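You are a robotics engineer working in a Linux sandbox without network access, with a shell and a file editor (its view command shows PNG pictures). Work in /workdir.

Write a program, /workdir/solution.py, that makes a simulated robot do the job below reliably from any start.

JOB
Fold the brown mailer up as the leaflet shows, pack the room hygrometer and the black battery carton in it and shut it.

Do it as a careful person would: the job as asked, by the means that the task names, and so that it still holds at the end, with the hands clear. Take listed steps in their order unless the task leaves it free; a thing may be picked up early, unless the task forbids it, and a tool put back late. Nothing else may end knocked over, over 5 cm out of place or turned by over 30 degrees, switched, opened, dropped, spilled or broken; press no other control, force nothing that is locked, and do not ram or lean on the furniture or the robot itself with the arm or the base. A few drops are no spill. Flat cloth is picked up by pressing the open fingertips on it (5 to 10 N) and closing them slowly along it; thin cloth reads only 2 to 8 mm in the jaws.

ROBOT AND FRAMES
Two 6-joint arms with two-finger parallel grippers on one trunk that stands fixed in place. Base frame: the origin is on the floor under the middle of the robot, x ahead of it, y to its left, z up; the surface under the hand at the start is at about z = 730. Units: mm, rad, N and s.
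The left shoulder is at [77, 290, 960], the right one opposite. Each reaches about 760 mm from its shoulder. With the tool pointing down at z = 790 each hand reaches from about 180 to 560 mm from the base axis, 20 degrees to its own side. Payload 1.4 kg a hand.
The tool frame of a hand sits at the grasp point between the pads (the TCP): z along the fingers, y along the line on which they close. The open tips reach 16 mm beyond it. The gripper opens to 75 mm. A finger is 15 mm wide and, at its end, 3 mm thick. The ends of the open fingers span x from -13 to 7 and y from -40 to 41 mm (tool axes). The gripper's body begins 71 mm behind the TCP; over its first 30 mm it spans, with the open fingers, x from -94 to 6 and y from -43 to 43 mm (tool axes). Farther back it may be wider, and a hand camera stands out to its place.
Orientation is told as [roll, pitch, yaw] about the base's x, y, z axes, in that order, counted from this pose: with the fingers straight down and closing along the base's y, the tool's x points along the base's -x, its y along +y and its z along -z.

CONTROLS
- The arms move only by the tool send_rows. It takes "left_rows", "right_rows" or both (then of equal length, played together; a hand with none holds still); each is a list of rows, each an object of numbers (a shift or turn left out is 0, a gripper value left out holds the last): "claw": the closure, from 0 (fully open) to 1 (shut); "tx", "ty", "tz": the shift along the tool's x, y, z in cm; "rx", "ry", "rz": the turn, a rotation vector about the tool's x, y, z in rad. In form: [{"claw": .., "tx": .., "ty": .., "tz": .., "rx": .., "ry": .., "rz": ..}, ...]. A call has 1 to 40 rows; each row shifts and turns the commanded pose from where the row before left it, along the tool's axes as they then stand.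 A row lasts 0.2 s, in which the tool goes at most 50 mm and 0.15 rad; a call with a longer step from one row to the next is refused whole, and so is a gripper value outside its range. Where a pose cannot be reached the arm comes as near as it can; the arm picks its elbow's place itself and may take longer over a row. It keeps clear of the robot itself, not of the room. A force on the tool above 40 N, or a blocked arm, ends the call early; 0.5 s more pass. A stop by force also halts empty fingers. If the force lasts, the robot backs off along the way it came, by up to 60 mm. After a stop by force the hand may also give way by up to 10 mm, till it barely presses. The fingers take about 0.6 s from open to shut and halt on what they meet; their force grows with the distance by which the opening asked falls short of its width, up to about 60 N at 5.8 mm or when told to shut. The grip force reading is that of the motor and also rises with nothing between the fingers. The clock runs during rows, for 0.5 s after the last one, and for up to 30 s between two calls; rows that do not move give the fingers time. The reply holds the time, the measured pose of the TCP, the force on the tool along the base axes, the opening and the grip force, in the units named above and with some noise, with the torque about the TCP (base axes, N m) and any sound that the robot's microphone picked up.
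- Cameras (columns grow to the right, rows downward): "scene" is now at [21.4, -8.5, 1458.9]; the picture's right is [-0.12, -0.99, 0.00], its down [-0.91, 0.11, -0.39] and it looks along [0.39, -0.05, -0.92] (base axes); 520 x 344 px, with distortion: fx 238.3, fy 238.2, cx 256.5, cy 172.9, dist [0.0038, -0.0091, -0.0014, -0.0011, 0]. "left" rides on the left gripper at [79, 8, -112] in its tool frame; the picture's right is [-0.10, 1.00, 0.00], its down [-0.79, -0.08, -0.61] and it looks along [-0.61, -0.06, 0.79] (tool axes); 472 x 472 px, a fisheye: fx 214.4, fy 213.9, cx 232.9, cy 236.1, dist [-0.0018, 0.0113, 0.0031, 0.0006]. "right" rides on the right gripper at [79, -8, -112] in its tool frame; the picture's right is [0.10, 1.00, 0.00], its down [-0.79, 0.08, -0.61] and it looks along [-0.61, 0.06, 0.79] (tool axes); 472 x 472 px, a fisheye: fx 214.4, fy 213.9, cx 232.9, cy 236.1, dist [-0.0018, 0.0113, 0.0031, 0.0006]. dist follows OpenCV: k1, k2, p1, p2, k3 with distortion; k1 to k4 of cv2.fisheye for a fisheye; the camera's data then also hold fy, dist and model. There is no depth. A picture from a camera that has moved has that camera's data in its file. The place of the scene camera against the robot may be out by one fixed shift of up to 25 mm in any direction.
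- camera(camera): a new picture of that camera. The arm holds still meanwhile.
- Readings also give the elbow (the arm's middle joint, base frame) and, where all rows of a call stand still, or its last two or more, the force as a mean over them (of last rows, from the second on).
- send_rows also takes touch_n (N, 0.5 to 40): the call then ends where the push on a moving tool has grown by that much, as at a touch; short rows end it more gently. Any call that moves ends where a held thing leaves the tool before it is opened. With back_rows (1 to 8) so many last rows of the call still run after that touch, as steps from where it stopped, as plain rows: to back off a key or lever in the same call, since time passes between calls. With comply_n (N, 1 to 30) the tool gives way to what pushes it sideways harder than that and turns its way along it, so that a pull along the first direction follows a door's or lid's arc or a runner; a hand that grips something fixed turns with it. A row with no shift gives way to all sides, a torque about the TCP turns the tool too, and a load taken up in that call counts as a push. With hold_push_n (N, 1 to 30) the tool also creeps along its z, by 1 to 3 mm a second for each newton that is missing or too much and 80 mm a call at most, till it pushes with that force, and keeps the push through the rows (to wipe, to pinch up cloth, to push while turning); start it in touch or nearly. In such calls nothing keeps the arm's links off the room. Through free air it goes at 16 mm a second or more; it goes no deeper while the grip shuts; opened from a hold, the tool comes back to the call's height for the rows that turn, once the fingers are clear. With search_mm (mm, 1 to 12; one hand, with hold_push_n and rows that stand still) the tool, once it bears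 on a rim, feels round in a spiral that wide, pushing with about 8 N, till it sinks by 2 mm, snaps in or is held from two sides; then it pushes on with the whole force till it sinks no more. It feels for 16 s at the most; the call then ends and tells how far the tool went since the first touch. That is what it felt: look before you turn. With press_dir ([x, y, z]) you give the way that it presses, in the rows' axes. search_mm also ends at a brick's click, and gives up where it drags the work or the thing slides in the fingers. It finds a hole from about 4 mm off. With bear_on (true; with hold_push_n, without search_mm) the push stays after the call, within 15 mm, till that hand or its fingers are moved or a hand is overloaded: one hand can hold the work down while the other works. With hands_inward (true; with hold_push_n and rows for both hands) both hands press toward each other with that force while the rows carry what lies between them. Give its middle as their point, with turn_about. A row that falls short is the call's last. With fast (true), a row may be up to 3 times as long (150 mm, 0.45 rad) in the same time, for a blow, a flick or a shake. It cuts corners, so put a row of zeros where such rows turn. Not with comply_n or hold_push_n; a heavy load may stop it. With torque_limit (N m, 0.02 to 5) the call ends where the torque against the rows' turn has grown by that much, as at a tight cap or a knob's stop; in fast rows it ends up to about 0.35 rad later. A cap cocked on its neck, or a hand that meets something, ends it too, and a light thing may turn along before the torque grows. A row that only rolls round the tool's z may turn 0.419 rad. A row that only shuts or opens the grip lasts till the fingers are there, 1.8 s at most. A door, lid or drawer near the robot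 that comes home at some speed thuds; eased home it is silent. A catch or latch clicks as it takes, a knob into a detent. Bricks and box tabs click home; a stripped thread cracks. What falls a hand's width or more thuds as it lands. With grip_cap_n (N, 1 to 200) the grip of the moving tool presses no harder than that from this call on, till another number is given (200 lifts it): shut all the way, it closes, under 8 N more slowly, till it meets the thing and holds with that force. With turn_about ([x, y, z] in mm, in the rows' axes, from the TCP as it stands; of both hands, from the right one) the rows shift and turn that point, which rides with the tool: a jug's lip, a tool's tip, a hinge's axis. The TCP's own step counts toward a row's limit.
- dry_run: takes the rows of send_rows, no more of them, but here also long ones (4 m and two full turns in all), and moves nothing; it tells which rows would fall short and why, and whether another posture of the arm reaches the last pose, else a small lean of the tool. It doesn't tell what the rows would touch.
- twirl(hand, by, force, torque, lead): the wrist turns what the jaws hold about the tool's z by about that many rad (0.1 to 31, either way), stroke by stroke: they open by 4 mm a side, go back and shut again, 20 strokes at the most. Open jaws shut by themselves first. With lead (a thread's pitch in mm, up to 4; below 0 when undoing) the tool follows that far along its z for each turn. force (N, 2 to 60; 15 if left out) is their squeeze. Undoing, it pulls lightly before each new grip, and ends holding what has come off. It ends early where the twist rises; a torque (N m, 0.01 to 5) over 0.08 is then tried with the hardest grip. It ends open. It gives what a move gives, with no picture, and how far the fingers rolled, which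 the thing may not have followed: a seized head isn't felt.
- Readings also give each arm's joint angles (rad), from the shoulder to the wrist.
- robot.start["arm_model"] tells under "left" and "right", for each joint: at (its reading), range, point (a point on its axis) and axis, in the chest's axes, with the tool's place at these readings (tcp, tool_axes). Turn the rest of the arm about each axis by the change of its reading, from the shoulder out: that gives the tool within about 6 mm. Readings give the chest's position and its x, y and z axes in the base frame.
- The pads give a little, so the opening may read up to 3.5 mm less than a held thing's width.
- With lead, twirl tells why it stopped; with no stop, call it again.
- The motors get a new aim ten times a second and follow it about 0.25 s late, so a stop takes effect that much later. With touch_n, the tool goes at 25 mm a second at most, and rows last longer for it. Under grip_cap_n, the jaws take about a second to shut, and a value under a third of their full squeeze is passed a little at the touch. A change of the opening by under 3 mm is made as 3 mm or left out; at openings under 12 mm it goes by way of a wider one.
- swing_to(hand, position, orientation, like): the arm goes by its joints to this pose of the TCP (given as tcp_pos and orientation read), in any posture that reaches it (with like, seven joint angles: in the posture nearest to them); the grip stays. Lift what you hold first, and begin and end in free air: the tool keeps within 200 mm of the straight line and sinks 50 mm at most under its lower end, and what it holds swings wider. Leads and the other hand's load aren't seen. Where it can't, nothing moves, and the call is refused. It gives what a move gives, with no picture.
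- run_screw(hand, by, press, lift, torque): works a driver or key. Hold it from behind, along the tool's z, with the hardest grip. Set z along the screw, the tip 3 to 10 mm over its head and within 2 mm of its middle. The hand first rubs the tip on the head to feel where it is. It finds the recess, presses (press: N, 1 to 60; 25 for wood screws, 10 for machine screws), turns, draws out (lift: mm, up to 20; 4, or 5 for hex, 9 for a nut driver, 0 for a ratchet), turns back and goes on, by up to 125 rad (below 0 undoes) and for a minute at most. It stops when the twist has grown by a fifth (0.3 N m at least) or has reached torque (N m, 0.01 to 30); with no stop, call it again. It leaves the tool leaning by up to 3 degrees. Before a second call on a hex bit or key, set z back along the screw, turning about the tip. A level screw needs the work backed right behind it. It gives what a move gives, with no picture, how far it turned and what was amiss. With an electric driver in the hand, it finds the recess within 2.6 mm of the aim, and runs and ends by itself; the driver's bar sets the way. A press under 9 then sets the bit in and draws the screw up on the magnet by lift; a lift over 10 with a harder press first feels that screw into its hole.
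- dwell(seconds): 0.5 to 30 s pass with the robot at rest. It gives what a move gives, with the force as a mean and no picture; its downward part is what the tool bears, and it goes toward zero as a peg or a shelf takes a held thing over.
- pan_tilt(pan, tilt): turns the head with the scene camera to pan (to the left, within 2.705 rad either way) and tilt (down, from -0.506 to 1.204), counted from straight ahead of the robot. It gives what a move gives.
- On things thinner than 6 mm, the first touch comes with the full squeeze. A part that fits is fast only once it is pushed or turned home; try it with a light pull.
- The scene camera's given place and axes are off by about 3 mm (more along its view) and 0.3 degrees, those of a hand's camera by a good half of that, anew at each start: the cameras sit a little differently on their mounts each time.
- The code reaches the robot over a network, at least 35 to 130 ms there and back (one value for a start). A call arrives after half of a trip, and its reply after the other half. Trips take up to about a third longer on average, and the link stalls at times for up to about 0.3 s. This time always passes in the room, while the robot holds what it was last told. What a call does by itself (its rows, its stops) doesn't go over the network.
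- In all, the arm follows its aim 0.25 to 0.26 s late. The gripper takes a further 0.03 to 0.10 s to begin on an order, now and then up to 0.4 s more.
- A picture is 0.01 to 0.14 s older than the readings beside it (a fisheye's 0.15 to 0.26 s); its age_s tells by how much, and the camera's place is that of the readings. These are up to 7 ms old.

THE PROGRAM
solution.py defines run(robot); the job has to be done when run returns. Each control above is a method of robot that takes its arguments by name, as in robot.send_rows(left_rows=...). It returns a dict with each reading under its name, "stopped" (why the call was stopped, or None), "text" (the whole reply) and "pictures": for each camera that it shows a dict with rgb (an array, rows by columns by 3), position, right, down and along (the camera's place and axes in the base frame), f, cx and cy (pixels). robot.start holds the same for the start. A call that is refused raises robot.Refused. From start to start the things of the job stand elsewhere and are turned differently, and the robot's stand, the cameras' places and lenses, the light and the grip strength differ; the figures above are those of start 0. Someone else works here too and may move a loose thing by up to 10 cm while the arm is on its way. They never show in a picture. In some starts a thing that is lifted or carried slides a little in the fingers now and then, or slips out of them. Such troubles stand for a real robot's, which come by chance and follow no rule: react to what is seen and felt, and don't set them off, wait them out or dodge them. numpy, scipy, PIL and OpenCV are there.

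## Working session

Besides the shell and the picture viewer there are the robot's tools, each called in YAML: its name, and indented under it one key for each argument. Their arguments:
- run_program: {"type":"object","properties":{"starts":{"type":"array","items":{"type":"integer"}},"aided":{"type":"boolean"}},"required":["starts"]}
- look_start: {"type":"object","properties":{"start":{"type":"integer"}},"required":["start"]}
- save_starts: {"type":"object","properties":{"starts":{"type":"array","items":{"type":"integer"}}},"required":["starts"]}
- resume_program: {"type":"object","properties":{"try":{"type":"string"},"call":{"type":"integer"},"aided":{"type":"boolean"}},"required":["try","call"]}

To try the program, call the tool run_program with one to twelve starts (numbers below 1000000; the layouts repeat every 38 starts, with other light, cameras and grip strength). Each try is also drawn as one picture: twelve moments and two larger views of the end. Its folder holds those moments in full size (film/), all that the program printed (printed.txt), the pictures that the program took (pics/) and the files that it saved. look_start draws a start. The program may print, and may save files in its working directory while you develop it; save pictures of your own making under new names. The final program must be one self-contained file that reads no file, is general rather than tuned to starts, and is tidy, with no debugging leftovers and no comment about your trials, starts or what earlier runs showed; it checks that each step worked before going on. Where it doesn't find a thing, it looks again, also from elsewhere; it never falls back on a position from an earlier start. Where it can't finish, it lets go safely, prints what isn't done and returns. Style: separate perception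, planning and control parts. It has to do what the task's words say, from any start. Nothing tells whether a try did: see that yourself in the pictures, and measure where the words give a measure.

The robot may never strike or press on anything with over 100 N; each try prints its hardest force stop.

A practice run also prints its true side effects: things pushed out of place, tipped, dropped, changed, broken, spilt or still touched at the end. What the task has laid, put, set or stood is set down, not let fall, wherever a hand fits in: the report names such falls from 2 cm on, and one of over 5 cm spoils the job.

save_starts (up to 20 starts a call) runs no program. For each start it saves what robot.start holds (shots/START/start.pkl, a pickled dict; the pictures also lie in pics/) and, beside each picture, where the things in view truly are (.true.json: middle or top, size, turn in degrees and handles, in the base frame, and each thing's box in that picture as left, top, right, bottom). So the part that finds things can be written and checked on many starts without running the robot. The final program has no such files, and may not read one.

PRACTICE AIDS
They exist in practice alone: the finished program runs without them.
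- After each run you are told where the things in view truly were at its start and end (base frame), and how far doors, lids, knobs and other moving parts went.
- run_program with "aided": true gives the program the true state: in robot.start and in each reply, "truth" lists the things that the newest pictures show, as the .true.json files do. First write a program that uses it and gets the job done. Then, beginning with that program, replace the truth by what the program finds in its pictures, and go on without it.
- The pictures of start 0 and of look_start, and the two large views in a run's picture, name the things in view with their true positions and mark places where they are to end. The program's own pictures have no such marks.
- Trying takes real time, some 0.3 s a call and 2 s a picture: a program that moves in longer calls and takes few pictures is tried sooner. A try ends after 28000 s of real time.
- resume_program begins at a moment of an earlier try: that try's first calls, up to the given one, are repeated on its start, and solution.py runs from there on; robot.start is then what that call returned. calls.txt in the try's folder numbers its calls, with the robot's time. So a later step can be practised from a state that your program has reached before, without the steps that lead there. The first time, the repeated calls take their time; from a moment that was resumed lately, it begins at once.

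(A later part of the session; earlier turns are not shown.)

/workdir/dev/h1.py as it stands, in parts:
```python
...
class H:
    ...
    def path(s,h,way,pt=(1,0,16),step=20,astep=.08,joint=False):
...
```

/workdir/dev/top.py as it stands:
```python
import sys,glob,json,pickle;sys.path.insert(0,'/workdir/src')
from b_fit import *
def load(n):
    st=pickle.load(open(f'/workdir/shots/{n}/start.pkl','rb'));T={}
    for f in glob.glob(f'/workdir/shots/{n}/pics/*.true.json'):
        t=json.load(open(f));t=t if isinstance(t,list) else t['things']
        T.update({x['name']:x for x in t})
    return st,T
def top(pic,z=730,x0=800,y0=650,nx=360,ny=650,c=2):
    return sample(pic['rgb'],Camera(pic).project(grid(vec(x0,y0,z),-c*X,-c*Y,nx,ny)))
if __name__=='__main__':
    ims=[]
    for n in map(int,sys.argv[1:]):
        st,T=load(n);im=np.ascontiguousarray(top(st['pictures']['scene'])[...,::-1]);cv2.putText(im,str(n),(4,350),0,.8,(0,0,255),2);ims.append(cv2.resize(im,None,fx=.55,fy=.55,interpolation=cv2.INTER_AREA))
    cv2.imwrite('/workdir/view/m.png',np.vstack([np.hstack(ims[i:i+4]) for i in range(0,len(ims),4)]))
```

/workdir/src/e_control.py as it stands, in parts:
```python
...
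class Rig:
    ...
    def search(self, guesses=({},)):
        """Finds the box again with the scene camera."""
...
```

```bash
cd /workdir; sed -n 330,650p src/f_steps.py
```

```text
        raise Trouble("the back wall slipped in the grip")


def lift_outer_wall(rig, hand):
    """Sets the lowest crease of a side wall whose other creases are bent already."""
    name = hand[0] + "o"
    reach_under(rig, hand, 195, 150, -8)
    keys = [push_on(name, {}, angle, *at(hand, 150, -8, 0)[:2]) for angle in (25, 45, 65, 80, 92)]
    rig.move(hand, *(Key(p, force=5 * way) for p, way in keys), rest=4)
    rig.move(hand, Key(at(hand, 200, -8, 25), force=NO_FORCE))
    rig.belief.expect(8, **{name: 48})


def watch_wall(rig, hand, guesses=({},)):
    """The angles of a side wall's three creases, seen from beside it."""
    rig.approach(hand, hover(at(hand, 260, -8, 55), roll_key(hand, 0).axes), guesses=guesses)
    return [rig.belief.folds[name] for name in side_wall(hand, 0, 0, 0)]


def come_behind(rig, hand, key):
    rig.trim(hand, Key(key.p + at(hand, 40, 0, 5), key.axes, gap=key.gap, tip=key.tip), Key(key.p))


def roll_flat_wall(rig, hand, reached):
    """Rolls a side wall whose upper creases are still stiff, from the angle that it has reached."""
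    holder = OTHER[hand]
    if reached < 25:
        reach_under(rig, hand, 240, 215, -8)
    else:
        come_behind(rig, hand, roll_key(hand, reached - 12))
    level = Key(*rig.aim(holder), rig.force(holder))
    rig.move(holder, tilted(rig, holder, -3, 10))
    for angles in ((20, 40, 60), (80, 100, 120), (140, 155, 170), (185, 200), (215, 230), (245, 260)):
        if angles[-1] > reached:
            rig.belief.expect(5, **rolled_folds(hand, angles[-1]))
            rig.move(hand, *(roll_key(hand, angle) for angle in angles if angle > reached - 10))
            check_edge(rig, hand)
    rig.move(holder, level)


def roll_bent_wall(rig, hand, outer):
    """Rolls a side wall that has been rolled before and has sprung back."""
    come_behind(rig, hand, prop_key(hand, outer - 12))
    rig.move(hand, *(prop_key(hand, angle, 4) for angle in np.linspace(outer, 90, 4)))
    for angles in ((175, 190), (205, 220), (235, 250)):
        rig.belief.expect(5, **rolled_folds(hand, angles[-1]))
        rig.move(hand, *(curl_key(hand, angle) for angle in angles))
        check_edge(rig, hand)


def check_edge(rig, hand):
    if rig.gap(hand) > rig.arms[hand].gap + 15:
        raise Trouble(f"the {hand} wall is caught edge on")


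def roll_wall(rig, hand):
    """Rolls a side wall over the ears, from however it lies, while the other hand holds the box down."""
    untouched = max(rig.belief.folds[name] for name in side_wall(hand, 0, 0, 0)) < 10
    outer, top, inner = watch_wall(rig, hand, [{}] if untouched else [{}, *fold_choices(hand[0] + "o")])
    if top + inner < 45:
        return roll_flat_wall(rig, hand, outer + top + inner)
    if outer < 35:
        lift_outer_wall(rig, hand)
        outer = watch_wall(rig, hand)[0]
    roll_bent_wall(rig, hand, outer)


def seat_wall(rig, hand):
    """Squeezes the rolled wall flat, then strokes it down in a light grip until its tabs click into the bottom."""
    clicks = rig.clicks
    rig.move(hand, Key(at(hand, 100, -8, 18), wall_grip(hand).axes, NO_FORCE, 28, TIP, rows=2))
    for _ in range(4):
        for _ in range(4):
            rig.move(hand, Key(force=NO_FORCE), Key(gap=22, rows=2), wall_grip(hand, z=18), Key(gap=0, rows=4), rest=3, grip_cap_n=200)
            if rig.gap(hand) < 10.5:
                break
        if rig.gap(hand) > 20:
            raise Trouble(f"the {hand} wall does not fold flat")
        rig.move(hand, Key(rig.where(hand)[0]), rest=3, grip_cap_n=7)
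        for _ in range(3):
            if rig.squeeze(hand) > 20 and rig.clicks == clicks:
                rig.move(hand, Key(gap=14, rows=2), Key(gap=0), rest=5, grip_cap_n=9)
        for force in (8, 14, 19):
            if rig.clicks == clicks:
                rig.move(hand, Key(force=-force * UP), rest=3)
        if rig.clicks > clicks:
            return rig.belief.expect(3, **side_wall(hand, 90, 82, 98))
    raise Trouble(f"the {hand} wall did not click in")


def roll_in(rig, hand, tries=3):
    """Rolls and seats a side wall. After trouble the other hand holds on while this one starts again."""
    try:
        roll_wall(rig, hand)
        seat_wall(rig, hand)
    except Trouble:
        withdraw(rig, hand)
        rig.belief.expect(9, **{name: 0.57 * rig.belief.folds[name] for name in side_wall(hand, 0, 0, 0)})
        if tries == 1:
            raise
        check_back(rig, hand)
        roll_in(rig, hand, tries - 1)


def hold_wall(rig, hand):
    key = wall_grip(hand)
    rig.approach(hand, hover(key.p - 95 * key.axes[:, 2], key.axes))
    rig.trim(hand, Key(key.p, gap=36), Key(gap=0, rows=3), rest=3, grip_cap_n=200)
    grip(rig, hand, 5, 12)
    rig.move(hand, Key(force=-8 * UP))


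def leave_wall(rig, hand):
    rig.move(hand, Key(force=NO_FORCE), Key(gap=40, rows=4), wall_grip(hand, z=110), Key(gap=OPEN), rest=2, grip_cap_n=200)
    rig.belief.disturb(3, 1)
    rig.see(hand)


def spot_item(rig, name, item, *likely, picture=None):
    """Looks for an item: with the scene camera on the whole table, with a hand's around a likely place."""
    height, picture = item.size[2], picture or rig.picture(name)
    if name in SIDE:
        top = rig.top_view(name, picture, (*(likely[0][:2] - 150), height), 2, (150, 150))
    else:
        top = rig.top_view(name, picture, (*WHOLE_TABLE[0][:2], height), *WHOLE_TABLE[1:])
    spot = item.find(top, range(-180, 180, 10), likely)
    spot = spot if spot is None else item.find(top, spot[2] + np.arange(-8, 9, 2), [spot])
    if spot is not None:
        rig.last_seen[item.name] = spot
    return spot


def find_item(rig, item):
    """Looks for an item from the head, then from the hands over the box and the table."""
    for pan in (0, 0.3, -0.3):
        rig.robot.pan_tilt(pan=pan, tilt=1.1)
        spot = spot_item(rig, "scene", item, rig.belief.place, rig.last_seen.get(item.name, rig.belief.place))
        if spot is not None:
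            return spot
    for y in (rig.belief.place[1], 230, -230, 400, -400):
        hand = "left" if y > 0 else "right"
        overlook(rig, hand, 300, y)
        spot = spot_item(rig, hand, item, vec(400, y, 0))
        rig.park(hand)
        if spot is not None:
            return spot
    raise Trouble(f"the {item.name} was not found")


def in_box_frame(belief, spot):
    return vec(*(belief.axes.T @ (vec(*spot[:2], TABLE_Z) - belief.origin))[:2], spot[2] - belief.place[2])


def pick(rig, hand, item, spot):
    """Picks an item up from a spot on the table. Returns the hand's outward lean."""
    target = in_box_frame(rig.belief, spot)
    spin, out, width = grasp_choice(rig.belief, hand, item, target)

    def above(height):
        return hover(vec(*target[:2], height), grasp_axes(hand, target[2] + spin, out))

    for height in (90, 40, 40, 40):
        rig.move(hand, above(height))
        rig.trim(hand)
        seen = spot_item(rig, hand, item, spot)
        if seen is None or norm((seen - spot)[:2]) > 30 or abs(wrapped(seen[2] - spot[2])) > 30:
            raise Trouble(f"the {item.name} is not where it was")
        spot, target = seen, in_box_frame(rig.belief, seen)
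        if height < 50 and norm((rig.where(hand)[0] - target)[:2]) < 7:
            break
    rig.move(hand, above(30), Key(above(2).p, pace=10), Key(force=-4 * UP), rest=2)
    floor = vec(*target[:2], rig.where(hand)[0][2])
    if floor[2] > 12:
        raise Trouble(f"a finger came down on the {item.name}")
    rig.move(hand, Key(floor + 2 * UP, force=NO_FORCE))
    rig.move(hand, Key(gap=0), rest=6, grip_cap_n=12)
    rig.laden = hand
    rig.move(hand, Key(floor + 35 * UP, pace=10), carrying=True)
    if abs(rig.gap(hand) - width) > 6:
        raise Trouble(f"the {item.name} was missed")
    return out


def put_in(rig, hand, item, out):
    """Carries the held item low over the table, lifts it over the side wall and sets it down."""
    above, p = set_down_key(hand, out, 84, item.size[1]), rig.aim(hand)[0]
    p = p + rig.belief.axes.T @ X * max(0, 320 - (rig.belief.origin + rig.belief.axes @ p)[0])
    rig.move(hand, Key(p), Key(p, above.axes, swing=True), Key(at(hand, 200, above.p[1], 35)),
             Key(at(hand, 175, above.p[1], 84)), carrying=True)
    rig.look(hand)
    rig.trim(hand, above, carrying=True)
    set_down(rig, hand, above.p)
    rig.move(hand, above, Key(gap=OPEN), grip_cap_n=200)


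def set_down(rig, hand, above):
    """Lowers the held item till it stands, then loosens the jaws."""
    floor = above * vec(1, 1, 0)
    rig.move(hand, Key(floor + 20 * UP), Key(floor + 4 * UP, pace=8), Key(force=-4 * UP), rest=2, carrying=True)
    rig.move(hand, Key(rig.where(hand)[0], force=NO_FORCE), Key(gap=rig.gap(hand) + 12, rows=3), rest=2)
    rig.laden = None


def nudge(rig, hand, item, spot):
    """Slides an item that lies in the box away from the walls, under the shut fingertips."""
    start = vec(*np.clip(spot[:2], (-80, -42), (80, 42)), CARD + item.size[2])
    way, axes = set_down_key(hand, 0, 0, item.size[1]).p - vec(*spot[:2], 0), sided(hand, 90, 5)
    rig.approach(hand, Key(start + 75 * UP), hover(at(hand, 220, -10, 110), axes))
    rig.trim(hand, Key(gap=0, rows=3), Key(start + 8 * UP), Key(start, pace=4), Key(force=-4 * UP),
             Key(start + way, force=2 * unit(way) - 4 * UP, pace=5), rest=3)
    rig.move(hand, Key(force=NO_FORCE), Key(start + way + 75 * UP), Key(gap=OPEN))


def hold_lid(rig, hand):
    key = lid_grip(hand, rig.belief.folds)
    rig.approach(hand, hover(key.p - 105 * key.axes[:, 2], key.axes))
    rig.trim(hand, lid_grip(hand, rig.belief.folds), Key(gap=0, rows=4), rest=2, grip_cap_n=200)
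    grip(rig, hand)
    rig.move(hand, Key(force=-10 * UP))


def fold_wing(rig, hand):
    """Folds a wing right onto the lid, which the other hand holds; it springs back to square.
    The fingertip aims a little ahead of where it has got to, and pushes the harder the more it lags."""
    name, start = hand[0] + "w", wing_key(hand, rig.belief.folds, -25)
    rig.approach(hand, hover(start.p - 70 * start.axes[:, 2], start.axes))
    folds, angle, force = rig.belief.folds, -10, 3.0
    rig.trim(hand, Key(gap=0, rows=3), wing_key(hand, folds, -25))
    for _ in range(24):
        goal = min(angle + 22, 180)
        rig.move(hand, wing_key(hand, folds, goal, force))
        angle = wing_angle(hand, folds, rig.where(hand)[0])
        force = np.clip(force + 0.08 * (goal - angle), 0, 13)
        if angle > 165:
            rig.move(hand, wing_key(hand, folds, 180, 6), rest=2)
            break
    rig.move(hand, *(wing_key(hand, folds, back) for back in (140, 115, 90, 65) if back < angle), Key(at(hand, 150, 10, 210)),
             Key(gap=OPEN, rows=2))
    rig.belief.disturb(4, 2)
    rig.belief.expect(4, **{name: 94, "L": folds["L"] + 1})
    if rig.see(hand, [{}, {name: 75}]).support(name) < 0.3:
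        rig.belief.expect(8, **{name: 50})
    return rig.belief.folds[name]


def hold_wing(rig, hand):
    """Holds the box and its lid by a wing."""
    rig.approach(hand, wing_hover(hand, rig.belief.folds), wing_hover(hand, rig.belief.folds, 110))
    rig.trim(hand, Key(wing_grip(hand, rig.belief.folds).p, gap=40), Key(gap=0, rows=4), rest=2, grip_cap_n=200)
    grip(rig, hand)
    rig.move(hand, Key(force=-8 * UP))
    rig.belief.expect(3, **{hand[0] + "w": 91})
    rig.belief.disturb(3, 2)


def leave_wing(rig, hand):
    folds = rig.belief.folds
    rig.move(hand, Key(force=NO_FORCE), Key(gap=50, rows=4), Key(wing_hover(hand, folds).p), Key(wing_hover(hand, folds, 150).p))
    rig.park(hand)


def lid_angle(belief):
    return belief.folds["L"] + belief.folds["B"] - 90


def crease_tuck(rig, hand):
    """Takes the tuck flap by its faces and bends it forward, while the other hand holds the box."""
    def key(tuck, gap=0.0):
        return crease_key(hand, lid_angle(rig.belief), tuck, gap)

    first = rig.belief.folds["T"]
    start = key(first, OPEN)
    rig.approach(hand, hover(start.p - 45 * start.axes[:, 2], start.axes, start.tip))
    rig.trim(hand, key(first, 40), key(first, 20), key(first, 10), key(first), rest=3, grip_cap_n=200)
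    grip(rig, hand)
    keys = [key(tuck) for tuck in range(int(first) + 6, 96, 6) if rig.reaches(hand, key(tuck))]
    rig.move(hand, *keys, rest=3)
    rig.move(hand, *keys[:5:-1])
    let_go(rig, hand)
    rig.belief.expect(8, T=42)


def wedge_tuck(rig, hand):
    """Presses the tuck flap under with one fingertip till the other finger backs the lid."""
    def landing(height):
        key = wedge_key(hand, lid_angle(rig.belief), rig.belief.folds["T"], 0, OPEN)
        return hover(key.p + height * UP, key.axes, key.tip)

    rig.approach(hand, landing(30), Key(rig.aim(hand)[0] + 45 * UP))
    lid, first = lid_angle(rig.belief), rig.belief.folds["T"]
    rig.trim(hand, Key(landing(0).p, pace=10))
    for share in (0.1, 0.2, 0.35, 0.5, 0.65, 0.8, 0.9, 1):
        tuck = first + share * (120 - first)
        rig.follow(hand, wedge_key(hand, lid, tuck, -12 * share, np.interp(tuck, (70, 120), (30, 0)),
                                   np.interp(share, (0, 0.3), (0, 3))))
    rig.follow(hand, wedge_key(hand, lid, 120, -12, 0, 3), rest=3)
    rig.belief.expect(5, L=lid, T=117)


def swing_lid(rig, hand):
    """Swings the wedged lid down till the tuck flap is behind the front wall, then rolls the hand up onto it."""
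    rig.arms[hand].bias *= 0.4
    rig.move(hand, *(wedge_key(hand, lid, 120, lid - 26, 0, 2) for lid in (13, 20, 27, 34, 41, 48, 55, 62, 68, 74)), rest=2)
    axes, gap = rig.aim(hand)[1], rig.gap(hand)
    p = rig.aim(hand, finger(axes, gap, UP))[0]
    rig.move(hand, *(Key(p, about(X, lean) @ sided(hand, 90, 25), -3 * UP, gap + wider, finger(axes, gap + wider, UP), rows=2)
                     for lean, wider in ((42, 0), (35, 0), (28, 3), (21, 7), (14, 14), (8, 24))))
    rig.belief.expect(5, L=78, T=100)


def press_lid(rig, hand, force):
    """Presses the lid home with the fingertip that is over it. Returns whether it is then seen to be shut."""
    p = rig.aim(hand)[0] * vec(1, 1, 0)
    rig.move(hand, Key(p - 4 * Y + 68 * UP, force=-5 * UP, pace=5), rest=2)
    rig.move(hand, Key(force=-force * UP), rest=3)
    rig.move(hand, Key(force=NO_FORCE), Key(p + 150 * UP, gap=OPEN), rest=3)
    picture = rig.picture(hand)
    rig.belief.disturb(6, 3)
    rig.belief.expect(2, L=90, T=90)
    rig.look(hand, picture=picture)
    return slit_shows(rig.top_view(hand, picture, (*(rig.belief.place[:2] - 160), WALL + 2), 2, (160, 160)), rig.belief.place, hand)
```

View /workdir/runs/117_start54/film.png

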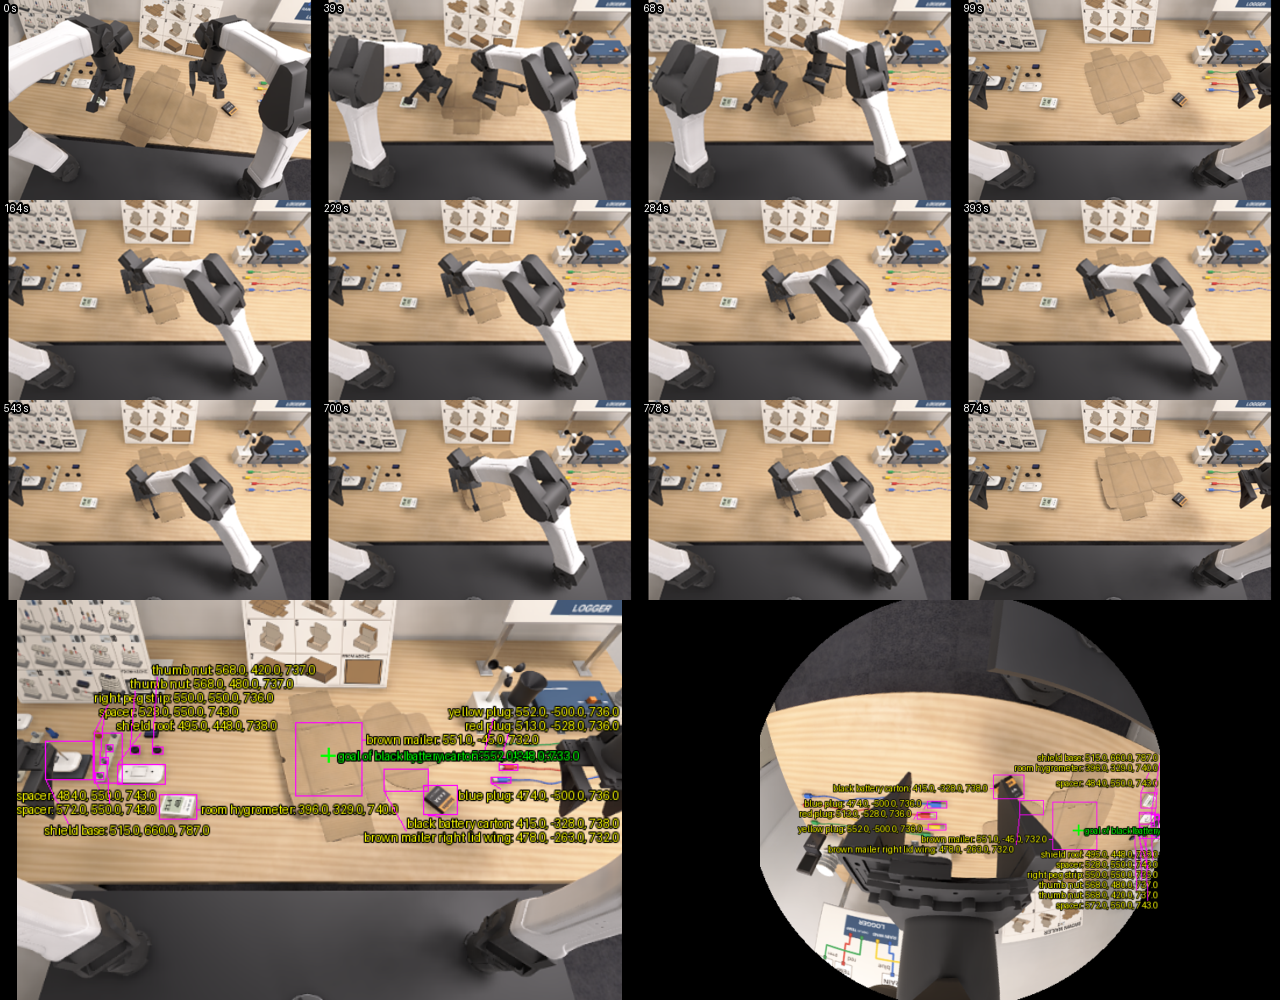

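```bash
cd /workdir; cat src/dev.py; ls dev; cat dev/off.py
```

```text
"""development hooks: logging against the truth, marks, offline check"""
import os,sys,glob,pickle,traceback,time
from g_job import *
import g_job,f_steps,e_control,b_fit
sys.path.insert(0,'/workdir/dev');import coll
OFF=bool(os.environ.get('OFF'))
K=Key
np.set_printoptions(precision=1,suppress=True,linewidth=200)
SHORT={'front wall':'F','back wall':'B','lid':'L','tuck flap':'T'}
for a,b in (('left','l'),('right','r')):
    SHORT.update({a+' front ear':b+'fe',a+' back ear':b+'be',a+' outer wall':b+'o',a+' wall top':b+'t',a+' inner wall':b+'i',a+' lid wing':b+'w'})
KNOWN='time_s,left_tcp_pos,left_orientation,left_force,left_mean force,left_wrist_torque,left_finger_gap,left_finger_force,left_joint angles,left_elbow,chest position,chest axes'.split(',')+['head pan, tilt']
def f3(v): return ','.join(str(int(round(x))) for x in v)
def say(*a): print(*a) if OFF else print(*a,file=open('log.txt','a'))
def site():
    fr=[f for f in traceback.extract_stack() if os.path.basename(f.filename) in('f_steps.py','g_job.py','solution.py','x.py')]
    return f'{fr[-1].name[:11]}:{fr[-1].lineno}' if fr else ''
def draw(view,x,scale=2):
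    folds=folds_of(x);ev=Evidence(view,x,folds,2);cam=view.placed(x);R,t=panel_frames(folds)
    im=cv2.resize(view.rgb[...,::-1],None,fx=scale,fy=scale,interpolation=cv2.INTER_CUBIC)
    for i,f,rr in zip(ev.strokes,ev.flat,ev.likeness):
        uv=(cam.project(np.array([f-STROKE_HALF[i]*.4,f+STROKE_HALF[i]*.4])@R[STROKE_PANEL[i]].T+t[STROKE_PANEL[i]])+.5)*scale-.5;v=rr[3:6].max()
        cv2.line(im,*(tuple(np.round(a*16).astype(int)) for a in uv),(255,0,0) if v==UNSEEN else (0,200,0) if v>.4 else (0,0,255),1,cv2.LINE_AA,4)
    return im
def hand_points(gap):
    P=[];L=[]
    for z in (-71,-86,-101,-130,-160):
        for a in np.arange(16)*np.pi/8:
            c,n=np.cos(a),np.sin(a);m=max(abs(c),abs(n))**(.6 if z>-110 else 0);P.append((-44+(50 if z>-110 else 38)*c/m,(43 if z>-110 else 38)*n/m,z));L.append('body')
    for x in np.linspace(-85,0,5):
        for y in (-25,0,25): P.append((x,y,-71));L.append('body')
    for t in np.linspace(0,1,7): P.append((-10+t*95,0,-150+t*30));L.append('cam')
    for d in np.array(np.meshgrid(*[(-13,13)]*3)).reshape(3,-1).T: P.append(vec(88,0,-120)+d);L.append('cam')
    for z in (16,0,-20,-32,-45,-58):
        for x in np.linspace(6,max(-5+(z-16)*1.0,-85),5):
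            for sg in(-1,1):
                for th in (0,min(3+.23*(16-z),44-gap/2) ): P.append((x,sg*(gap/2+th),z));L.append('fin')
    return np.array(P,float),np.array(L)
OUT={n:np.array(PANELS[n][1],np.float32) for n in NAMES}
def clearance(p,R,gap,folds,fingers):
    P,L=hand_points(gap)
    if not fingers: P,L=P[L!='fin'],L[L!='fin']
    W=p+P@R.T;T,S=panel_frames(folds);best=(W[:,2].min(),L[W[:,2].argmin()],'table')
    for k,n in enumerate(NAMES):
        loc=(W-S[k])@T[k]
        for i in np.flatnonzero(np.abs(loc[:,2])<12):
            d=np.hypot(max(0,-cv2.pointPolygonTest(OUT[n],(float(loc[i,0]),float(loc[i,1])),True)),loc[i,2])-1.4
            if d<best[0]: best=(d,L[i],n)
    return best
def arm_clearance(rig,hand,q,folds):
    P=chain(hand,q)[2];shift=rig.belief.true_pose(hand,q)[0]-chain(hand,q)[0];C=np.r_[np.linspace(P[2],P[3],8),np.linspace(P[3],P[4],3)]+shift
    W=(C-rig.belief.origin)@rig.belief.axes;T,S=panel_frames(folds);best=(99,'','')
    for k,n in enumerate(NAMES):
        loc=(W-S[k])@T[k]
        for i in np.flatnonzero(np.abs(loc[:,2])<70):
            best=min(best,(np.hypot(max(0,-cv2.pointPolygonTest(OUT[n],(float(loc[i,0]),float(loc[i,1])),True)),loc[i,2])-40,'arm',n))
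    return best
class Proxy:
    """counts calls and keeps the truth"""
    def __init__(s,robot,rig): s.robot,s.rig,s.start,s.Refused=robot,rig,robot.start,getattr(robot,'Refused',Exception)
    def __getattr__(s,name):
        def call(**kw):
            s.rig.n+=1;r=getattr(s.robot,name)(**kw);s.rig.truth(r);return r
        return call
FITS=[]
_init=Fit.__init__
def _spy(self,view,*a): _init(self,view,*a);FITS.append((self,view))
Fit.__init__=_spy
class Sure:
    def support(s,*n): return 1
class Dev(Rig):
    def __init__(s,robot):
        s.n=0;s.ang={};s.things={};s.shown={};s.tb=None;s.at='';s.hands=[];s.clear=vec(99,99,99);s.truth(robot.start);Rig.__init__(s,Proxy(robot,s))
    def truth(s,r):
        got=r.get('truth') or []
        for t in got:
            s.things[t['name']]=t
            if t['name']=='brown mailer': s.tb=t
            elif 'now' in t and t['name'].startswith('brown'): s.ang[SHORT[t['name'][13:]]]=t['now']
        names={SHORT.get(t['name'][13:]):t for t in got if 'now' in t}
        for e,w in (('fe','F'),('be','B')):
            for k in ('l'+e,'r'+e):
                if w not in names and k in names and abs(names[k]['now']-90)<12 and 'axis' in names[k]: s.ang[w]=round(deg(np.arctan2(abs(names[k]['axis'][2]),np.hypot(*names[k]['axis'][:2]))),1)
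    def state(s):
        if not s.tb: return ''
        b=s.belief.axes.T@(np.array(s.tb['centre'])-s.belief.origin);new={k:round(v) for k,v in s.ang.items()}
        o=f" box{f3(b)},y{wrapped(s.tb['yaw']-deg(s.belief.mean[2])):.0f}"+(f",t{s.tb['tilt']} " if s.tb['tilt'] else ' ')+' '.join(f'{k}={v}' for k,v in sorted(new.items()) if abs(v-s.shown.get(k,0))>1)
        s.shown.update({k:v for k,v in new.items() if abs(v-s.shown.get(k,0))>1})
        for name,t in s.things.items():
            if not name.startswith(('brown','goal')) and 'centre' in t:
                c=np.array([*t['centre'],t.get('yaw',0)],float);old=s.shown.setdefault(name,c)
                if norm(c[:3]-old[:3])>4 or abs(wrapped(c[3]-old[3]))>4:
                    s.shown[name]=c;o+=f" [{name[-6:]} {f3(s.belief.axes.T@(c[:3]-s.belief.origin))},y{wrapped(c[3]-s.belief.place[2]):.0f}"+(f",t{t['tilt']}]" if t.get('tilt') else ']')
        return o
    def play(s,keys,**kw):
        s.clear=vec(999,999,999);s.pan=(99,'','');lead=Arm.lead;swing=any(k[-1].swing for k in keys.values())
        def spy(arm,*a):
            o=lead(arm,*a);qc={h:A.loaded+A.drift*joint_play(chain(h,A.wanted)[2]) for h,A in s.arms.items()}
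            s.clear=np.minimum(s.clear,[trunk_gap(arm.hand,*chain(arm.hand,qc[arm.hand])[:2])[0],coll.darm(qc['left'],qc['right']),100*joint_margin(qc[arm.hand])])
            if OFF and os.environ.get('PC'): s.pan=min(s.pan,clearance(*s.in_box(arm.hand,a[0],np.zeros(3)),arm.gap,s.belief.folds,swing),arm_clearance(s,arm.hand,a[0],s.belief.folds))
            return o
        Arm.lead=spy
        try: Rig.play(s,keys,**kw)
        finally: Arm.lead=lead
    def send(s,rows,options):
        if OFF:
            s.n+=1;s.clicks+=1
            for h,A in s.arms.items(): A.q=A.wanted;s.reply[h+'_finger_gap']=max(A.gap,3)
            if min(s.clear*vec(1,1,2))<float(os.environ.get('CL',5)): say(site(),'clear',f3(s.clear),*(f3(s.where(h)[0]) for h in rows))
            if s.pan[0]<float(os.environ.get('PC',6)): say(site(),'PANEL',round(s.pan[0]),*s.pan[1:],*(f3(s.where(h)[0]) for h in rows))
            return
        s.hands=list(rows);s.at=site();return Rig.send(s,rows,options)
    def read(s,r):
        Rig.read(s,r);o=f'{s.n} {s.at}'
        with open('joints.pkl','ab') as f:
            for h in s.hands: A=s.arms[h];pickle.dump((s.n,s.at,h,A.wanted,A.loaded,A.drift,A.q,A.force,r[h+'_force'],solve_joints(h,*A.command)),f)
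        note=[l[:400 if "reach" in l else 60] for l in r['text'].split('\n') if not (l.split(':')[0].replace('right','left') in KNOWN or 'joints allow' in l or 'stops so far' in l)]
        for h in s.hands:
            (p,R),(p1,R1)=s.where(h),s.aim(h);a=deg(rotvec_of(R@R1.T))
            o+=f" {h[0]} {f3(p)} e{f3(p-p1)}"+(f" r{f3(a)}" if norm(a)>3 else '')+f" F{f3(s.belief.axes.T@r[h+'_force'])} g{r[h+'_finger_gap']:.0f}"+(f"/{r[h+'_finger_force']:.0f}" if r[h+'_finger_force']>2 else '')
        say(o+s.state(),f'CLEAR {f3(s.clear)}' if min(s.clear)<3 else '',note or '')
    def picture(s,name):
        if OFF: return s.robot.start['pictures'][name]
        picture=Rig.picture(s,name)
        pickle.dump(dict(name=name,pic=picture,at=site(),reply={k:v for k,v in s.reply.items() if k!='pictures'},belief=s.belief,arms=s.arms,ang=s.ang,tb=s.tb,things=s.things),open(f'pic{s.n:03d}{name[0]}.pkl','wb'));return picture
    def look(s,name,guesses=({},),picture=None,places=None):
        if OFF:
            if places: s.belief.mean[:3]=*s.tb['centre'][:2],rad(s.tb['yaw'])
            return Sure()
        sd=np.sqrt(np.diag(s.belief.covariance))[s.belief.FOLD];FITS.clear();t=time.process_time();ok=Rig.look(s,name,guesses,picture,places);f=s.belief.folds
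        fit,view=max(FITS,key=lambda p:p[0].score())
        say(f"{s.n} LOOK {name[0]} q{fit.quality:.2f}{'' if ok else ' BAD'} c{fit.cost:.0f} n{len(fit.found)}"+(f" s{f3([p[0].score() for p in FITS[:5]])}" if len(FITS)>1 else '')+(f" tip {f3(s.where(name)[0])}" if name in SIDE else f' at {f3(s.belief.place)}')+s.state(),*(f'{k}~{f[k]:.0f}({s.ang.get(k,0):.0f})'+(f'/{fit.support(k):.1f}' if d>4.5 or k[1:]=='w' else '') for k,d in zip(FOLDS,sd) if d>3.9 or abs(f[k]-s.ang.get(k,f[k]))>4+3*(k[-1]=='e')))
        cv2.imwrite(f'fit{s.n:03d}{name[0]}.jpg',draw(view,fit.x))
        return ok
def mark(job,tag):
    rig=job.rig
    if OFF: return say('==',tag,f3(rig.belief.place)) if os.environ.get('V') else None
    robot,reply=rig.robot,rig.reply;rig.robot=None;rig.reply={k:v for k,v in reply.items() if k!='pictures'}
    pickle.dump(job,open(f'state{rig.n}.pkl','wb'));rig.robot,rig.reply=robot,reply;say('== mark',rig.n,tag,f3(rig.belief.place),f"t{reply['time_s']:.0f}")
JOB=[]
def done_until(job,name): job.done=[t for _,t,_ in Job.STAGES[:[f.__name__ for f,_,_ in Job.STAGES].index(name)]]
def report(text):
    e=sys.exc_info()[1];say('!!',text[:200],[f'{f.name}:{f.lineno}' for f in traceback.extract_tb(e.__traceback__)[1:] if 'dev.py' not in f.filename][:4] if e else '')
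Job.report=staticmethod(report)
def load(robot,run,n,start=None):
    job=pickle.load(open(glob.glob(f'/workdir/runs/{run:03d}_start{"*" if start is None else start}/state{n}.pkl')[0],'rb'));job.rig.robot=Proxy(robot,job.rig);JOB[:]=[job]
    if not hasattr(job.rig,'last_seen'): job.rig.last_seen={}
    if not hasattr(job.rig,'first_seen'): job.rig.first_seen=placed(BLANK,job.rig.first_place),[]
    return job
def new(robot):
    job=Job(Dev(robot));JOB[:]=[job];return job
def marked(f,name):
    def g(*a,**k):
        mark(JOB[0],name);return f(*a,**k)
    g.__name__=name;return g
Job.STAGES=[(marked(f,f.__name__),t,u) for f,t,u in Job.STAGES]
for name in 'pinch_front press_front wedge_tuck clamp_ears crease_tuck swing_lid fold_wing put_in'.split(): setattr(g_job,name,marked(getattr(g_job,name),'  '+name))
for name in 'roll_wall seat_wall'.split(): setattr(f_steps,name,marked(getattr(f_steps,name),'  '+name))
PACKED=set()
_spot=f_steps.spot_item
_slit=f_steps.slit_shows
def slit(*a):
    r=OFF or _slit(*a);say('   slit',r);return r
f_steps.slit_shows=slit
def spot(rig,name,item,*near,picture=None):
    t=rig.things.get(item.name)
    if OFF: return vec(*t['centre'][:2],t['yaw']) if item.name not in PACKED else vec(*(rig.belief.origin+rig.belief.axes@vec(0,-7,0))[:2],rig.belief.place[2]+90)
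    p=_spot(rig,name,item,*near,picture=picture)
    say(f"{rig.n} SPOT {name[0]} {item.name[-6:]}",*(['none'] if p is None else [f3(p),f"off {f3(p[:2]-t['centre'][:2])},y{wrapped(p[2]-t['yaw'],180):.0f}" if t else '']));return p
f_steps.spot_item=g_job.spot_item=spot
_best=Needs.best_place
def best(self,table,belief):
    cost,place=_best(self,table,belief)
    if not OFF or os.environ.get('V') or cost>25: say(f'   {site()} place {f3(place)} cost {self.table_cost(table,place):.0f}+{self.reach_cost(belief,place):.0f} here {f3(belief.place)} {self.table_cost(table,belief.place):.0f}+{self.reach_cost(belief,belief.place):.0f} edge {table.edge:.0f}')
    return cost,place
Needs.best_place=best
def guard(f):
    def run(robot):
        try: f(robot);say('END',JOB[0].rig.n,' '.join(f'{k}={v:.0f}' for k,v in JOB[0].rig.ang.items()))
        except Exception as e: say('EXC',repr(e)[:200],[f'{f.name}:{f.lineno}' for f in traceback.extract_tb(e.__traceback__)[1:] if 'dev.py' not in f.filename])
    return run
__pycache__
build.py
cam.py
coll.npy
coll.py
coll2.npy
ed.py
ends.py
err28.pkl
err29.pkl
feas.py
fitc.py
fitk.py
full.py
h0.py
h1.py
h2.py
h3.py
kin.py
kin0.py
last.sh
lg.py
mont.py
off.py
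off.sh
pinch.py
probe.pkl
probe2.pkl
reach.py
st3.py
steps.py
t1.py
t10.py
t11.py
t12.py
t13.py
t14.py
t1g.py
t2.py
t20.py
t21.py
t22.py
t23.py
t24.py
t25.py
t26.py
t3.py
t30.py
t4.py
t40.py
t41.py
t42.py
t43.py
t44.py
t45.py
t5.py
t50.py
t6.py
t60.py
t61.py
t62.py
t63.py
t64.py
t65.py
t7.py
t8.py
t9.py
top.py
vis.py
x1.py
x2.py
import os,sys;os.environ['OFF']='1';sys.path.insert(0,'/workdir/src')
from dev import *
from top import load as shot
class Fake:
    Refused=KeyError
    def __init__(s,n):
        s.start,T=shot(n);s.start['truth']=list(T.values())
        for f in sorted(glob.glob("/workdir/runs/*_start*/pic003s.pkl")):
            if int(f.split('_start')[1].split('/')[0])%38==n: s.start['pictures']['scene']=pickle.load(open(f,'rb'))['pic']
    def pan_tilt(s,**k): return {}
f_steps.grip=g_job.grip=lambda *a,**k:None
Dev.torque=lambda s,h:np.zeros(3)
_pick=f_steps.pick
def pick(rig,*a):
    g=Dev.gap;Dev.gap=lambda s,h:53
    try: return _pick(rig,*a)
    finally: Dev.gap=g;PACKED.add(a[1].name)
g_job.pick=pick
_measure=f_steps.measure
def measure(rig,hand,name,*a): return _measure(rig,hand,name,*((68,) if name=='F' and a[0]>40 and a[0]<60 else a))
f_steps.measure=measure
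_seat=g_job.seat_wall
for n in map(int,sys.argv[1:]):
    say('#',n);PACKED.clear();t=time.time()
    guard(lambda r:new(r).run())(Fake(n))
```

```bash
cd /workdir; cat > dev/drags.py <<'E'
import re,glob,sys
import numpy as np
for f in sorted(glob.glob('/workdir/runs/%s/log.txt'%sys.argv[1])):
    L=[re.sub(r' +',' ',l) for l in open(f)]
    place=None;out=[]
    D=[l for l in L if re.match(r'\d+ (drag|catch_up):',l) or 'lay_out' in l and ' place ' in l or 'better_plac' in l]
    cur=None
    for l in D:
        if ' place ' in l:
            m=re.search(r'place (\S+) cost (\S+) here (\S+) (\S+)',l);pl=m.groups();continue
        m=re.search(r'l (\S+) e(\S+).* r (\S+) e(\S+).*box(\S+?),y(\S+?)[, ]',l)
        if not m: continue
        z=int(m[1].split(',')[2])
        if 'g0' in l and z<12 and cur is None and 'drag' in l: cur=(pl,m[1],m[3],l.split()[0])
        elif cur and z>40 and 'drag' in l:
            print(f.split('/')[3],cur[3],'here',cur[0][2],'goal',cur[0][0],'L',cur[1],'R',cur[2],'miss',m[5],m[6]);cur=None
E
python3 dev/drags.py '1[01]*' | awk '{print}' | column -t | cut -c1-150
```

```text
bash: column: command not found
Traceback (most recent call last):
  File "/workdir/dev/drags.py", line 16, in <module>
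    print(f.split('/')[3],cur[3],'here',cur[0][2],'goal',cur[0][0],'L',cur[1],'R',cur[2],'miss',m[5],m[6]);cur=None
    ~~~~~^^^^^^^^^^^^^^^^^^^^^^^^^^^^^^^^^^^^^^^^^^^^^^^^^^^^^^^^^^^^^^^^^^^^^^^^^^^^^^^^^^^^^^^^^^^^^^^^^
BrokenPipeError: [Errno 32] Broken pipe
```

```bash
cd /workdir; python3 dev/drags.py '1[01]*' | sed 's/_start/:/' | cut -c1-130 | tail -70
```

```text
114:29 101 here 333,37,-119 goal 320,40,-115 L -188,-85,-2 R 192,84,-7 miss -6,19,2 -4
114:29 110 here 334,37,-119 goal 320,40,-115 L -187,-85,-2 R 192,83,-7 miss -7,19,2 -4
114:29 119 here 334,38,-119 goal 320,40,-115 L -188,-85,-2 R 193,84,-7 miss -7,19,2 -4
114:29 140 here 340,36,-120 goal 320,40,-115 L -147,141,-2 R 150,141,-8 miss 5,8,2 -1
114:29 164 here 331,26,-117 goal 320,40,-115 L -187,81,-3 R 190,80,-8 miss -8,3,2 -1
114:31 7 here 284,31,-127 goal 310,80,-120 L -188,-85,-1 R 149,143,-3 miss 3,11,2 -2
114:31 16 here 318,69,-122 goal 320,60,-115 L -188,-85,-2 R 189,84,-3 miss -5,0,2 -1
114:31 48 here 351,49,-120 goal 320,40,-115 L -187,-86,-2 R 187,83,-2 miss -3,21,2 -2
114:31 57 here 338,32,-117 goal 320,40,-115 L -187,-85,-3 R 189,84,-2 miss -8,16,2 -4
114:31 66 here 336,38,-118 goal 320,40,-115 L -188,-85,-3 R 190,85,-1 miss -11,14,2 -4
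114:31 75 here 335,42,-119 goal 320,40,-115 L -189,-86,-3 R 189,85,-2 miss -3,12,2 -2
114:31 84 here 331,35,-117 goal 320,40,-115 L -187,-85,-3 R 188,84,-2 miss -5,11,2 -3
114:31 93 here 330,38,-118 goal 320,40,-115 L -188,-86,-4 R 190,84,-2 miss -4,9,2 -3
114:31 125 here 353,24,-121 goal 320,40,-115 L -187,-86,-3 R 188,83,-2 miss -5,6,2 -4
114:31 134 here 326,39,-119 goal 320,40,-115 L -188,-85,-3 R 189,85,-2 miss -4,6,2 -4
114:31 143 here 326,39,-118 goal 320,60,-115 L -188,-85,-4 R 188,84,-1 miss 0,11,1 -4
114:31 152 here 329,53,-119 goal 320,40,-115 L -188,-85,-3 R 189,85,-2 miss -5,5,2 -2
114:31 184 here 350,25,-120 goal 320,40,-115 L -187,-86,-3 R 188,83,-2 miss -5,10,1 -4
114:31 193 here 329,37,-119 goal 320,40,-115 L -187,-85,-3 R 190,85,-2 miss -7,5,2 -2
114:31 225 here 351,26,-121 goal 320,60,-115 L -187,-85,-3 R 188,82,-1 miss -2,12,1 -4
114:31 234 here 330,55,-119 goal 320,60,-115 L -188,-85,-3 R 189,85,-2 miss -14,11,2 -1
114:31 243 here 334,66,-116 goal 320,60,-115 L -189,-85,-3 R 189,85,-2 miss -10,11,2 -1
114:31 252 here 332,61,-115 goal 320,40,-115 L -189,-85,-3 R 188,85,-1 miss -6,9,2 2
114:31 279 here 340,33,-114 goal 320,40,-115 L -188,83,-4 R 187,82,-2 miss -11,-5,2 -3
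114:31 325 here 337,33,-119 goal 320,40,-115 L -185,84,-4 R 189,83,-2 miss -10,-2,2 -2
115:0 25 here 341,-17,-112 goal 340,0,-105 L -186,83,-2 R 186,83,-2 miss -1,-4,2 -1
115:21 7 here 272,-7,-118 goal 310,-80,-60 L -143,142,-2 R 148,144,-1 miss -15,-3,2 -5
115:21 15 here 274,-70,-77 goal 310,-80,-60 L -188,82,-3 R 190,82,-2 miss -16,-35,2 -14
115:21 24 here 272,-84,-74 goal 310,-80,-60 L -189,84,-3 R 188,-86,-2 miss -5,-1,2 2
115:21 33 here 305,-76,-58 goal 320,-80,-65 L -190,83,-3 R 188,-85,-3 miss 3,-7,2 5
115:21 41 here 313,-85,-60 goal 320,-80,-65 L -189,85,-3 R 187,-86,-3 miss 3,-7,2 5
115:21 50 here 314,-85,-60 goal 320,-40,-65 L -189,85,-3 R 187,-86,-3 miss 5,-3,2 1
115:21 125 here 323,-43,-64 goal 310,-80,-60 L -189,87,-2 R 187,82,-3 miss 4,-3,2 -1
115:29 7 here 269,124,-63 goal 320,40,-115 L -188,82,0 R 187,77,-7 miss 7,-1,2 -2
115:29 16 here 294,29,-95 goal 320,40,-115 L -188,84,-1 R 189,82,-3 miss 1,-9,2 6
115:29 26 here 309,44,-109 goal 320,40,-115 L -187,-86,-1 R 190,82,-3 miss 0,7,2 -3
115:31 7 here 284,31,-127 goal 310,80,-120 L -188,-85,-2 R 148,142,-3 miss 7,10,2 -3
115:31 16 here 314,66,-123 goal 320,60,-115 L -188,-85,-2 R 189,83,-3 miss -10,1,2 -4
115:31 27 here 324,66,-119 goal 320,60,-115 L -187,-85,-2 R 188,83,-2 miss -10,1,2 -4
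115:31 35 here 324,66,-119 goal 320,60,-115 L -187,-85,-2 R 188,82,-2 miss -10,1,2 -4
115:31 43 here 324,65,-119 goal 320,60,-115 L -186,-85,-2 R 188,83,-2 miss -10,1,2 -4
115:31 51 here 324,65,-119 goal 320,60,-115 L -187,-85,-2 R 188,83,-2 miss -10,1,2 -4
115:31 75 here 324,70,-119 goal 320,60,-115 L -187,83,-3 R 188,85,-2 miss -8,-4,2 -2
116:40 7 here 402,-90,-110 goal 380,-80,-90 L -190,-86,-3 R 187,81,-2 miss -7,6,2 0
116:41 7 here 375,141,-97 goal 380,120,-90 L -187,85,-2 R 189,-85,-2 miss -4,8,2 -1
116:42 7 here 400,27,-123 goal 400,20,-110 L -186,-84,-5 R 190,85,-2 miss -7,-11,2 -4
116:46 7 here 377,66,-108 goal 370,60,-90 L -186,-85,-3 R 191,83,-3 miss 1,10,2 -1
116:47 7 here 407,11,-63 goal 410,20,-90 L -190,79,-1 R 187,-83,-1 miss 3,16,2 0
116:48 7 here 387,123,-97 goal 380,120,-90 L -189,82,-3 R 190,-86,-3 miss 0,3,2 0
116:49 7 here 330,63,-78 goal 430,60,-70 L -186,84,0 R 190,-86,-2 miss 2,2,2 2
116:59 7 here 273,-28,-118 goal 310,-80,-60 L -144,140,-2 R 148,144,-1 miss -20,-2,2 -6
116:59 15 here 275,-91,-79 goal 310,-80,-60 L -188,83,-3 R 188,82,-2 miss 0,-16,2 -3
116:59 25 here 295,-89,-63 goal 310,-100,-60 L -190,85,-4 R 188,-85,-2 miss -10,1,2 0
117:50 7 here 289,-67,-64 goal 350,80,-105 L -191,85,-1 R 186,84,-3 miss 57,-70,2 22
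117:50 18 here 266,47,-83 goal 350,80,-105 L -189,83,-1 R 188,83,-3 miss -2,-10,2 -1
117:50 29 here 312,-4,-99 goal 350,80,-105 L -190,-87,1 R 189,83,-2 miss 3,5,2 -2
117:51 7 here 341,8,-78 goal 350,20,-105 L -189,79,-1 R 185,83,-2 miss -1,-8,2 1
117:51 17 here 341,22,-104 goal 360,20,-95 L -187,-87,-1 R 190,84,-2 miss -5,-12,2 -5
117:51 27 here 346,26,-100 goal 360,20,-95 L -189,-88,-2 R 188,82,-2 miss 2,4,2 -1
117:52 7 here 397,96,-116 goal 400,100,-90 L -186,-83,-3 R 193,78,-1 miss 7,1,2 -4
117:52 18 here 399,94,-93 goal 400,80,-90 L -187,83,-3 R 190,-84,-2 miss -5,9,2 0
117:54 7 here 413,66,-199 goal 410,40,-90 L 5,-148,1 R 146,147,0 miss -46,64,2 -26
117:54 17 here 477,42,-180 goal 400,40,-90 L 2,-148,0 R 148,144,-2 miss -46,74,2 -30
117:54 27 here 520,25,-165 goal 410,20,-90 L 4,-147,-1 R 147,142,-3 miss -52,106,2 -41
117:56 7 here 358,135,-110 goal 370,140,-90 L -188,-86,-3 R 189,80,-4 miss 5,6,2 -2
117:57 26 here 439,-73,-106 goal 440,-80,-95 L -183,94,1 R 189,83,-2 miss -11,-13,2 -4
117:58 7 here 423,-74,-73 goal 430,-60,-85 L -191,-83,3 R 186,-84,-3 miss 9,10,2 2
117:61 7 here 350,9,-119 goal 370,20,-90 L -189,-86,-4 R 189,83,-1 miss 3,9,2 -2
117:62 7 here 365,23,-86 goal 380,20,-90 L -189,-86,-2 R 189,83,-3 miss 7,3,2 1
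117:63 7 here 295,101,-112 goal 370,120,-90 L -187,-84,-3 R 190,81,-2 miss -2,10,2 2
```

```bash
cd /workdir; python3 dev/drags.py '*_start16' | sed 's/_start/:/' | cut -c1-130 | tail -20; python3 dev/drags.py '*' | grep -E "(L|R) -?[0-9]{1,2},-14" | cut -c1-130|tail; python3 - <<'E'
import sys;sys.path.insert(0,'/workdir/dev')
from top import load
for n in range(38):
    s,T=load(n);t=T['brown mailer'];print(n,[round(v) for v in t['centre'][:2]],round(t['yaw']),end=' | ')
E
```

```text
082:16 7 here 407,53,-199 goal 370,20,-95 L 32,-103,3 R 36,125,4 miss 7,7,2 18
082:16 16 here 411,57,-181 goal 380,40,-95 L 0,-108,5 R 71,108,3 miss -5,13,2 17
082:16 25 here 413,46,-163 goal 380,40,-95 L -33,-102,4 R 100,82,3 miss -1,9,2 19
082:16 35 here 414,41,-145 goal 380,40,-95 L -71,-82,5 R 112,52,3 miss 20,-13,2 18
082:16 45 here 386,44,-126 goal 380,40,-95 L -95,-57,4 R 116,27,3 miss 8,1,2 14
090:16 7 here 407,52,-199 goal 370,20,-95 L 28,-103,4 R 37,125,4 miss 7,4,2 17
090:16 17 here 412,57,-182 goal 370,40,-95 L -1,-108,4 R 69,109,4 miss 2,12,2 13
090:16 28 here 406,50,-169 goal 370,40,-95 L -27,-104,5 R 90,90,3 miss -1,7,2 17
090:16 38 here 403,47,-151 goal 370,40,-95 L -63,-86,4 R 107,62,3 miss 20,10,2 16
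090:16 47 here 389,32,-135 goal 370,20,-95 L -95,-57,4 R 111,38,3 miss 19,-5,2 19
096:16 7 here 407,52,-199 goal 370,20,-95 L 4,-147,3 R 149,145,0 miss -4,2,2 1
096:16 26 here 421,54,-199 goal 370,40,-95 L 1,-143,5 R 146,146,9 miss -4,1,2 0
096:16 45 here 420,53,-198 goal 370,40,-95 L 1,-146,6 R 147,146,9 miss -3,0,2 0
103:16 7 here 407,52,-199 goal 390,20,-90 L 1,-147,0 R -138,147,0 miss 8,-1,2 -5
103:16 16 here 351,45,-174 goal 370,40,-90 L -185,-85,-1 R 124,271,-2 miss 1,-5,2 -0
103:16 25 here 355,45,-129 goal 370,40,-90 L -187,-84,-2 R 190,86,-2 miss 6,-5,2 -4
106:16 7 here 407,52,-199 goal 390,20,-90 L 4,-147,0 R -139,146,0 miss -17,7,2 -2
106:16 16 here 376,63,-171 goal 370,20,-90 L 1,-148,0 R 148,146,-1 miss -16,36,2 -14
106:16 25 here 404,33,-140 goal 380,20,-90 L -186,-85,-1 R 190,84,-2 miss 4,-8,2 -1
106:16 34 here 370,20,-96 goal 370,20,-90 L -189,-86,-2 R 188,83,-3 miss 11,2,2 -2
0 [339, -16] -112 | 1 [306, -10] -52 | 2 [386, -88] -110 | 3 [384, 139] -97 | 4 [387, 26] -123 | 5 [383, 107] -93 | 6 [414, 13] -60 | 7 [352, 66] -104 | 8 [367, 66] -108 | 9 [417, 10] -63 | 10 [380, 104] -97 | 11 [341, 68] -78 | 12 [281, -85] -64 | 13 [353, 7] -78 | 14 [406, 105] -116 | 15 [338, 69] -101 | 16 [425, 52] 161 | 17 [390, -73] -78 | 18 [357, 118] -110 | 19 [435, -72] -106 | 20 [414, -91] -73 | 21 [281, -18] -118 | 22 [399, 198] -60 | 23 [355, -6] -119 | 24 [359, 28] -87 | 25 [310, 91] -112 | 26 [314, 4] -67 | 27 [376, 4] -113 | 28 [311, 97] -64 | 29 [273, 132] -64 | 30 [407, -16] -51 | 31 [296, 30] -127 | 32 [403, -67] -103 | 33 [316, 45] -85 | 34 [369, -147] -55 | 35 [422, -53] -117 | 36 [454, 24] -136 | 37 [362, 122] -57 | Traceback (most recent call last):
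  File "/workdir/dev/drags.py", line 14, in <module>
    if 'g0' in l and z<12 and cur is None and 'drag' in l: cur=(pl,m[1],m[3],l.split()[0])
                                                                ^^
NameError: name 'pl' is not defined. Did you mean: 'l'?
```

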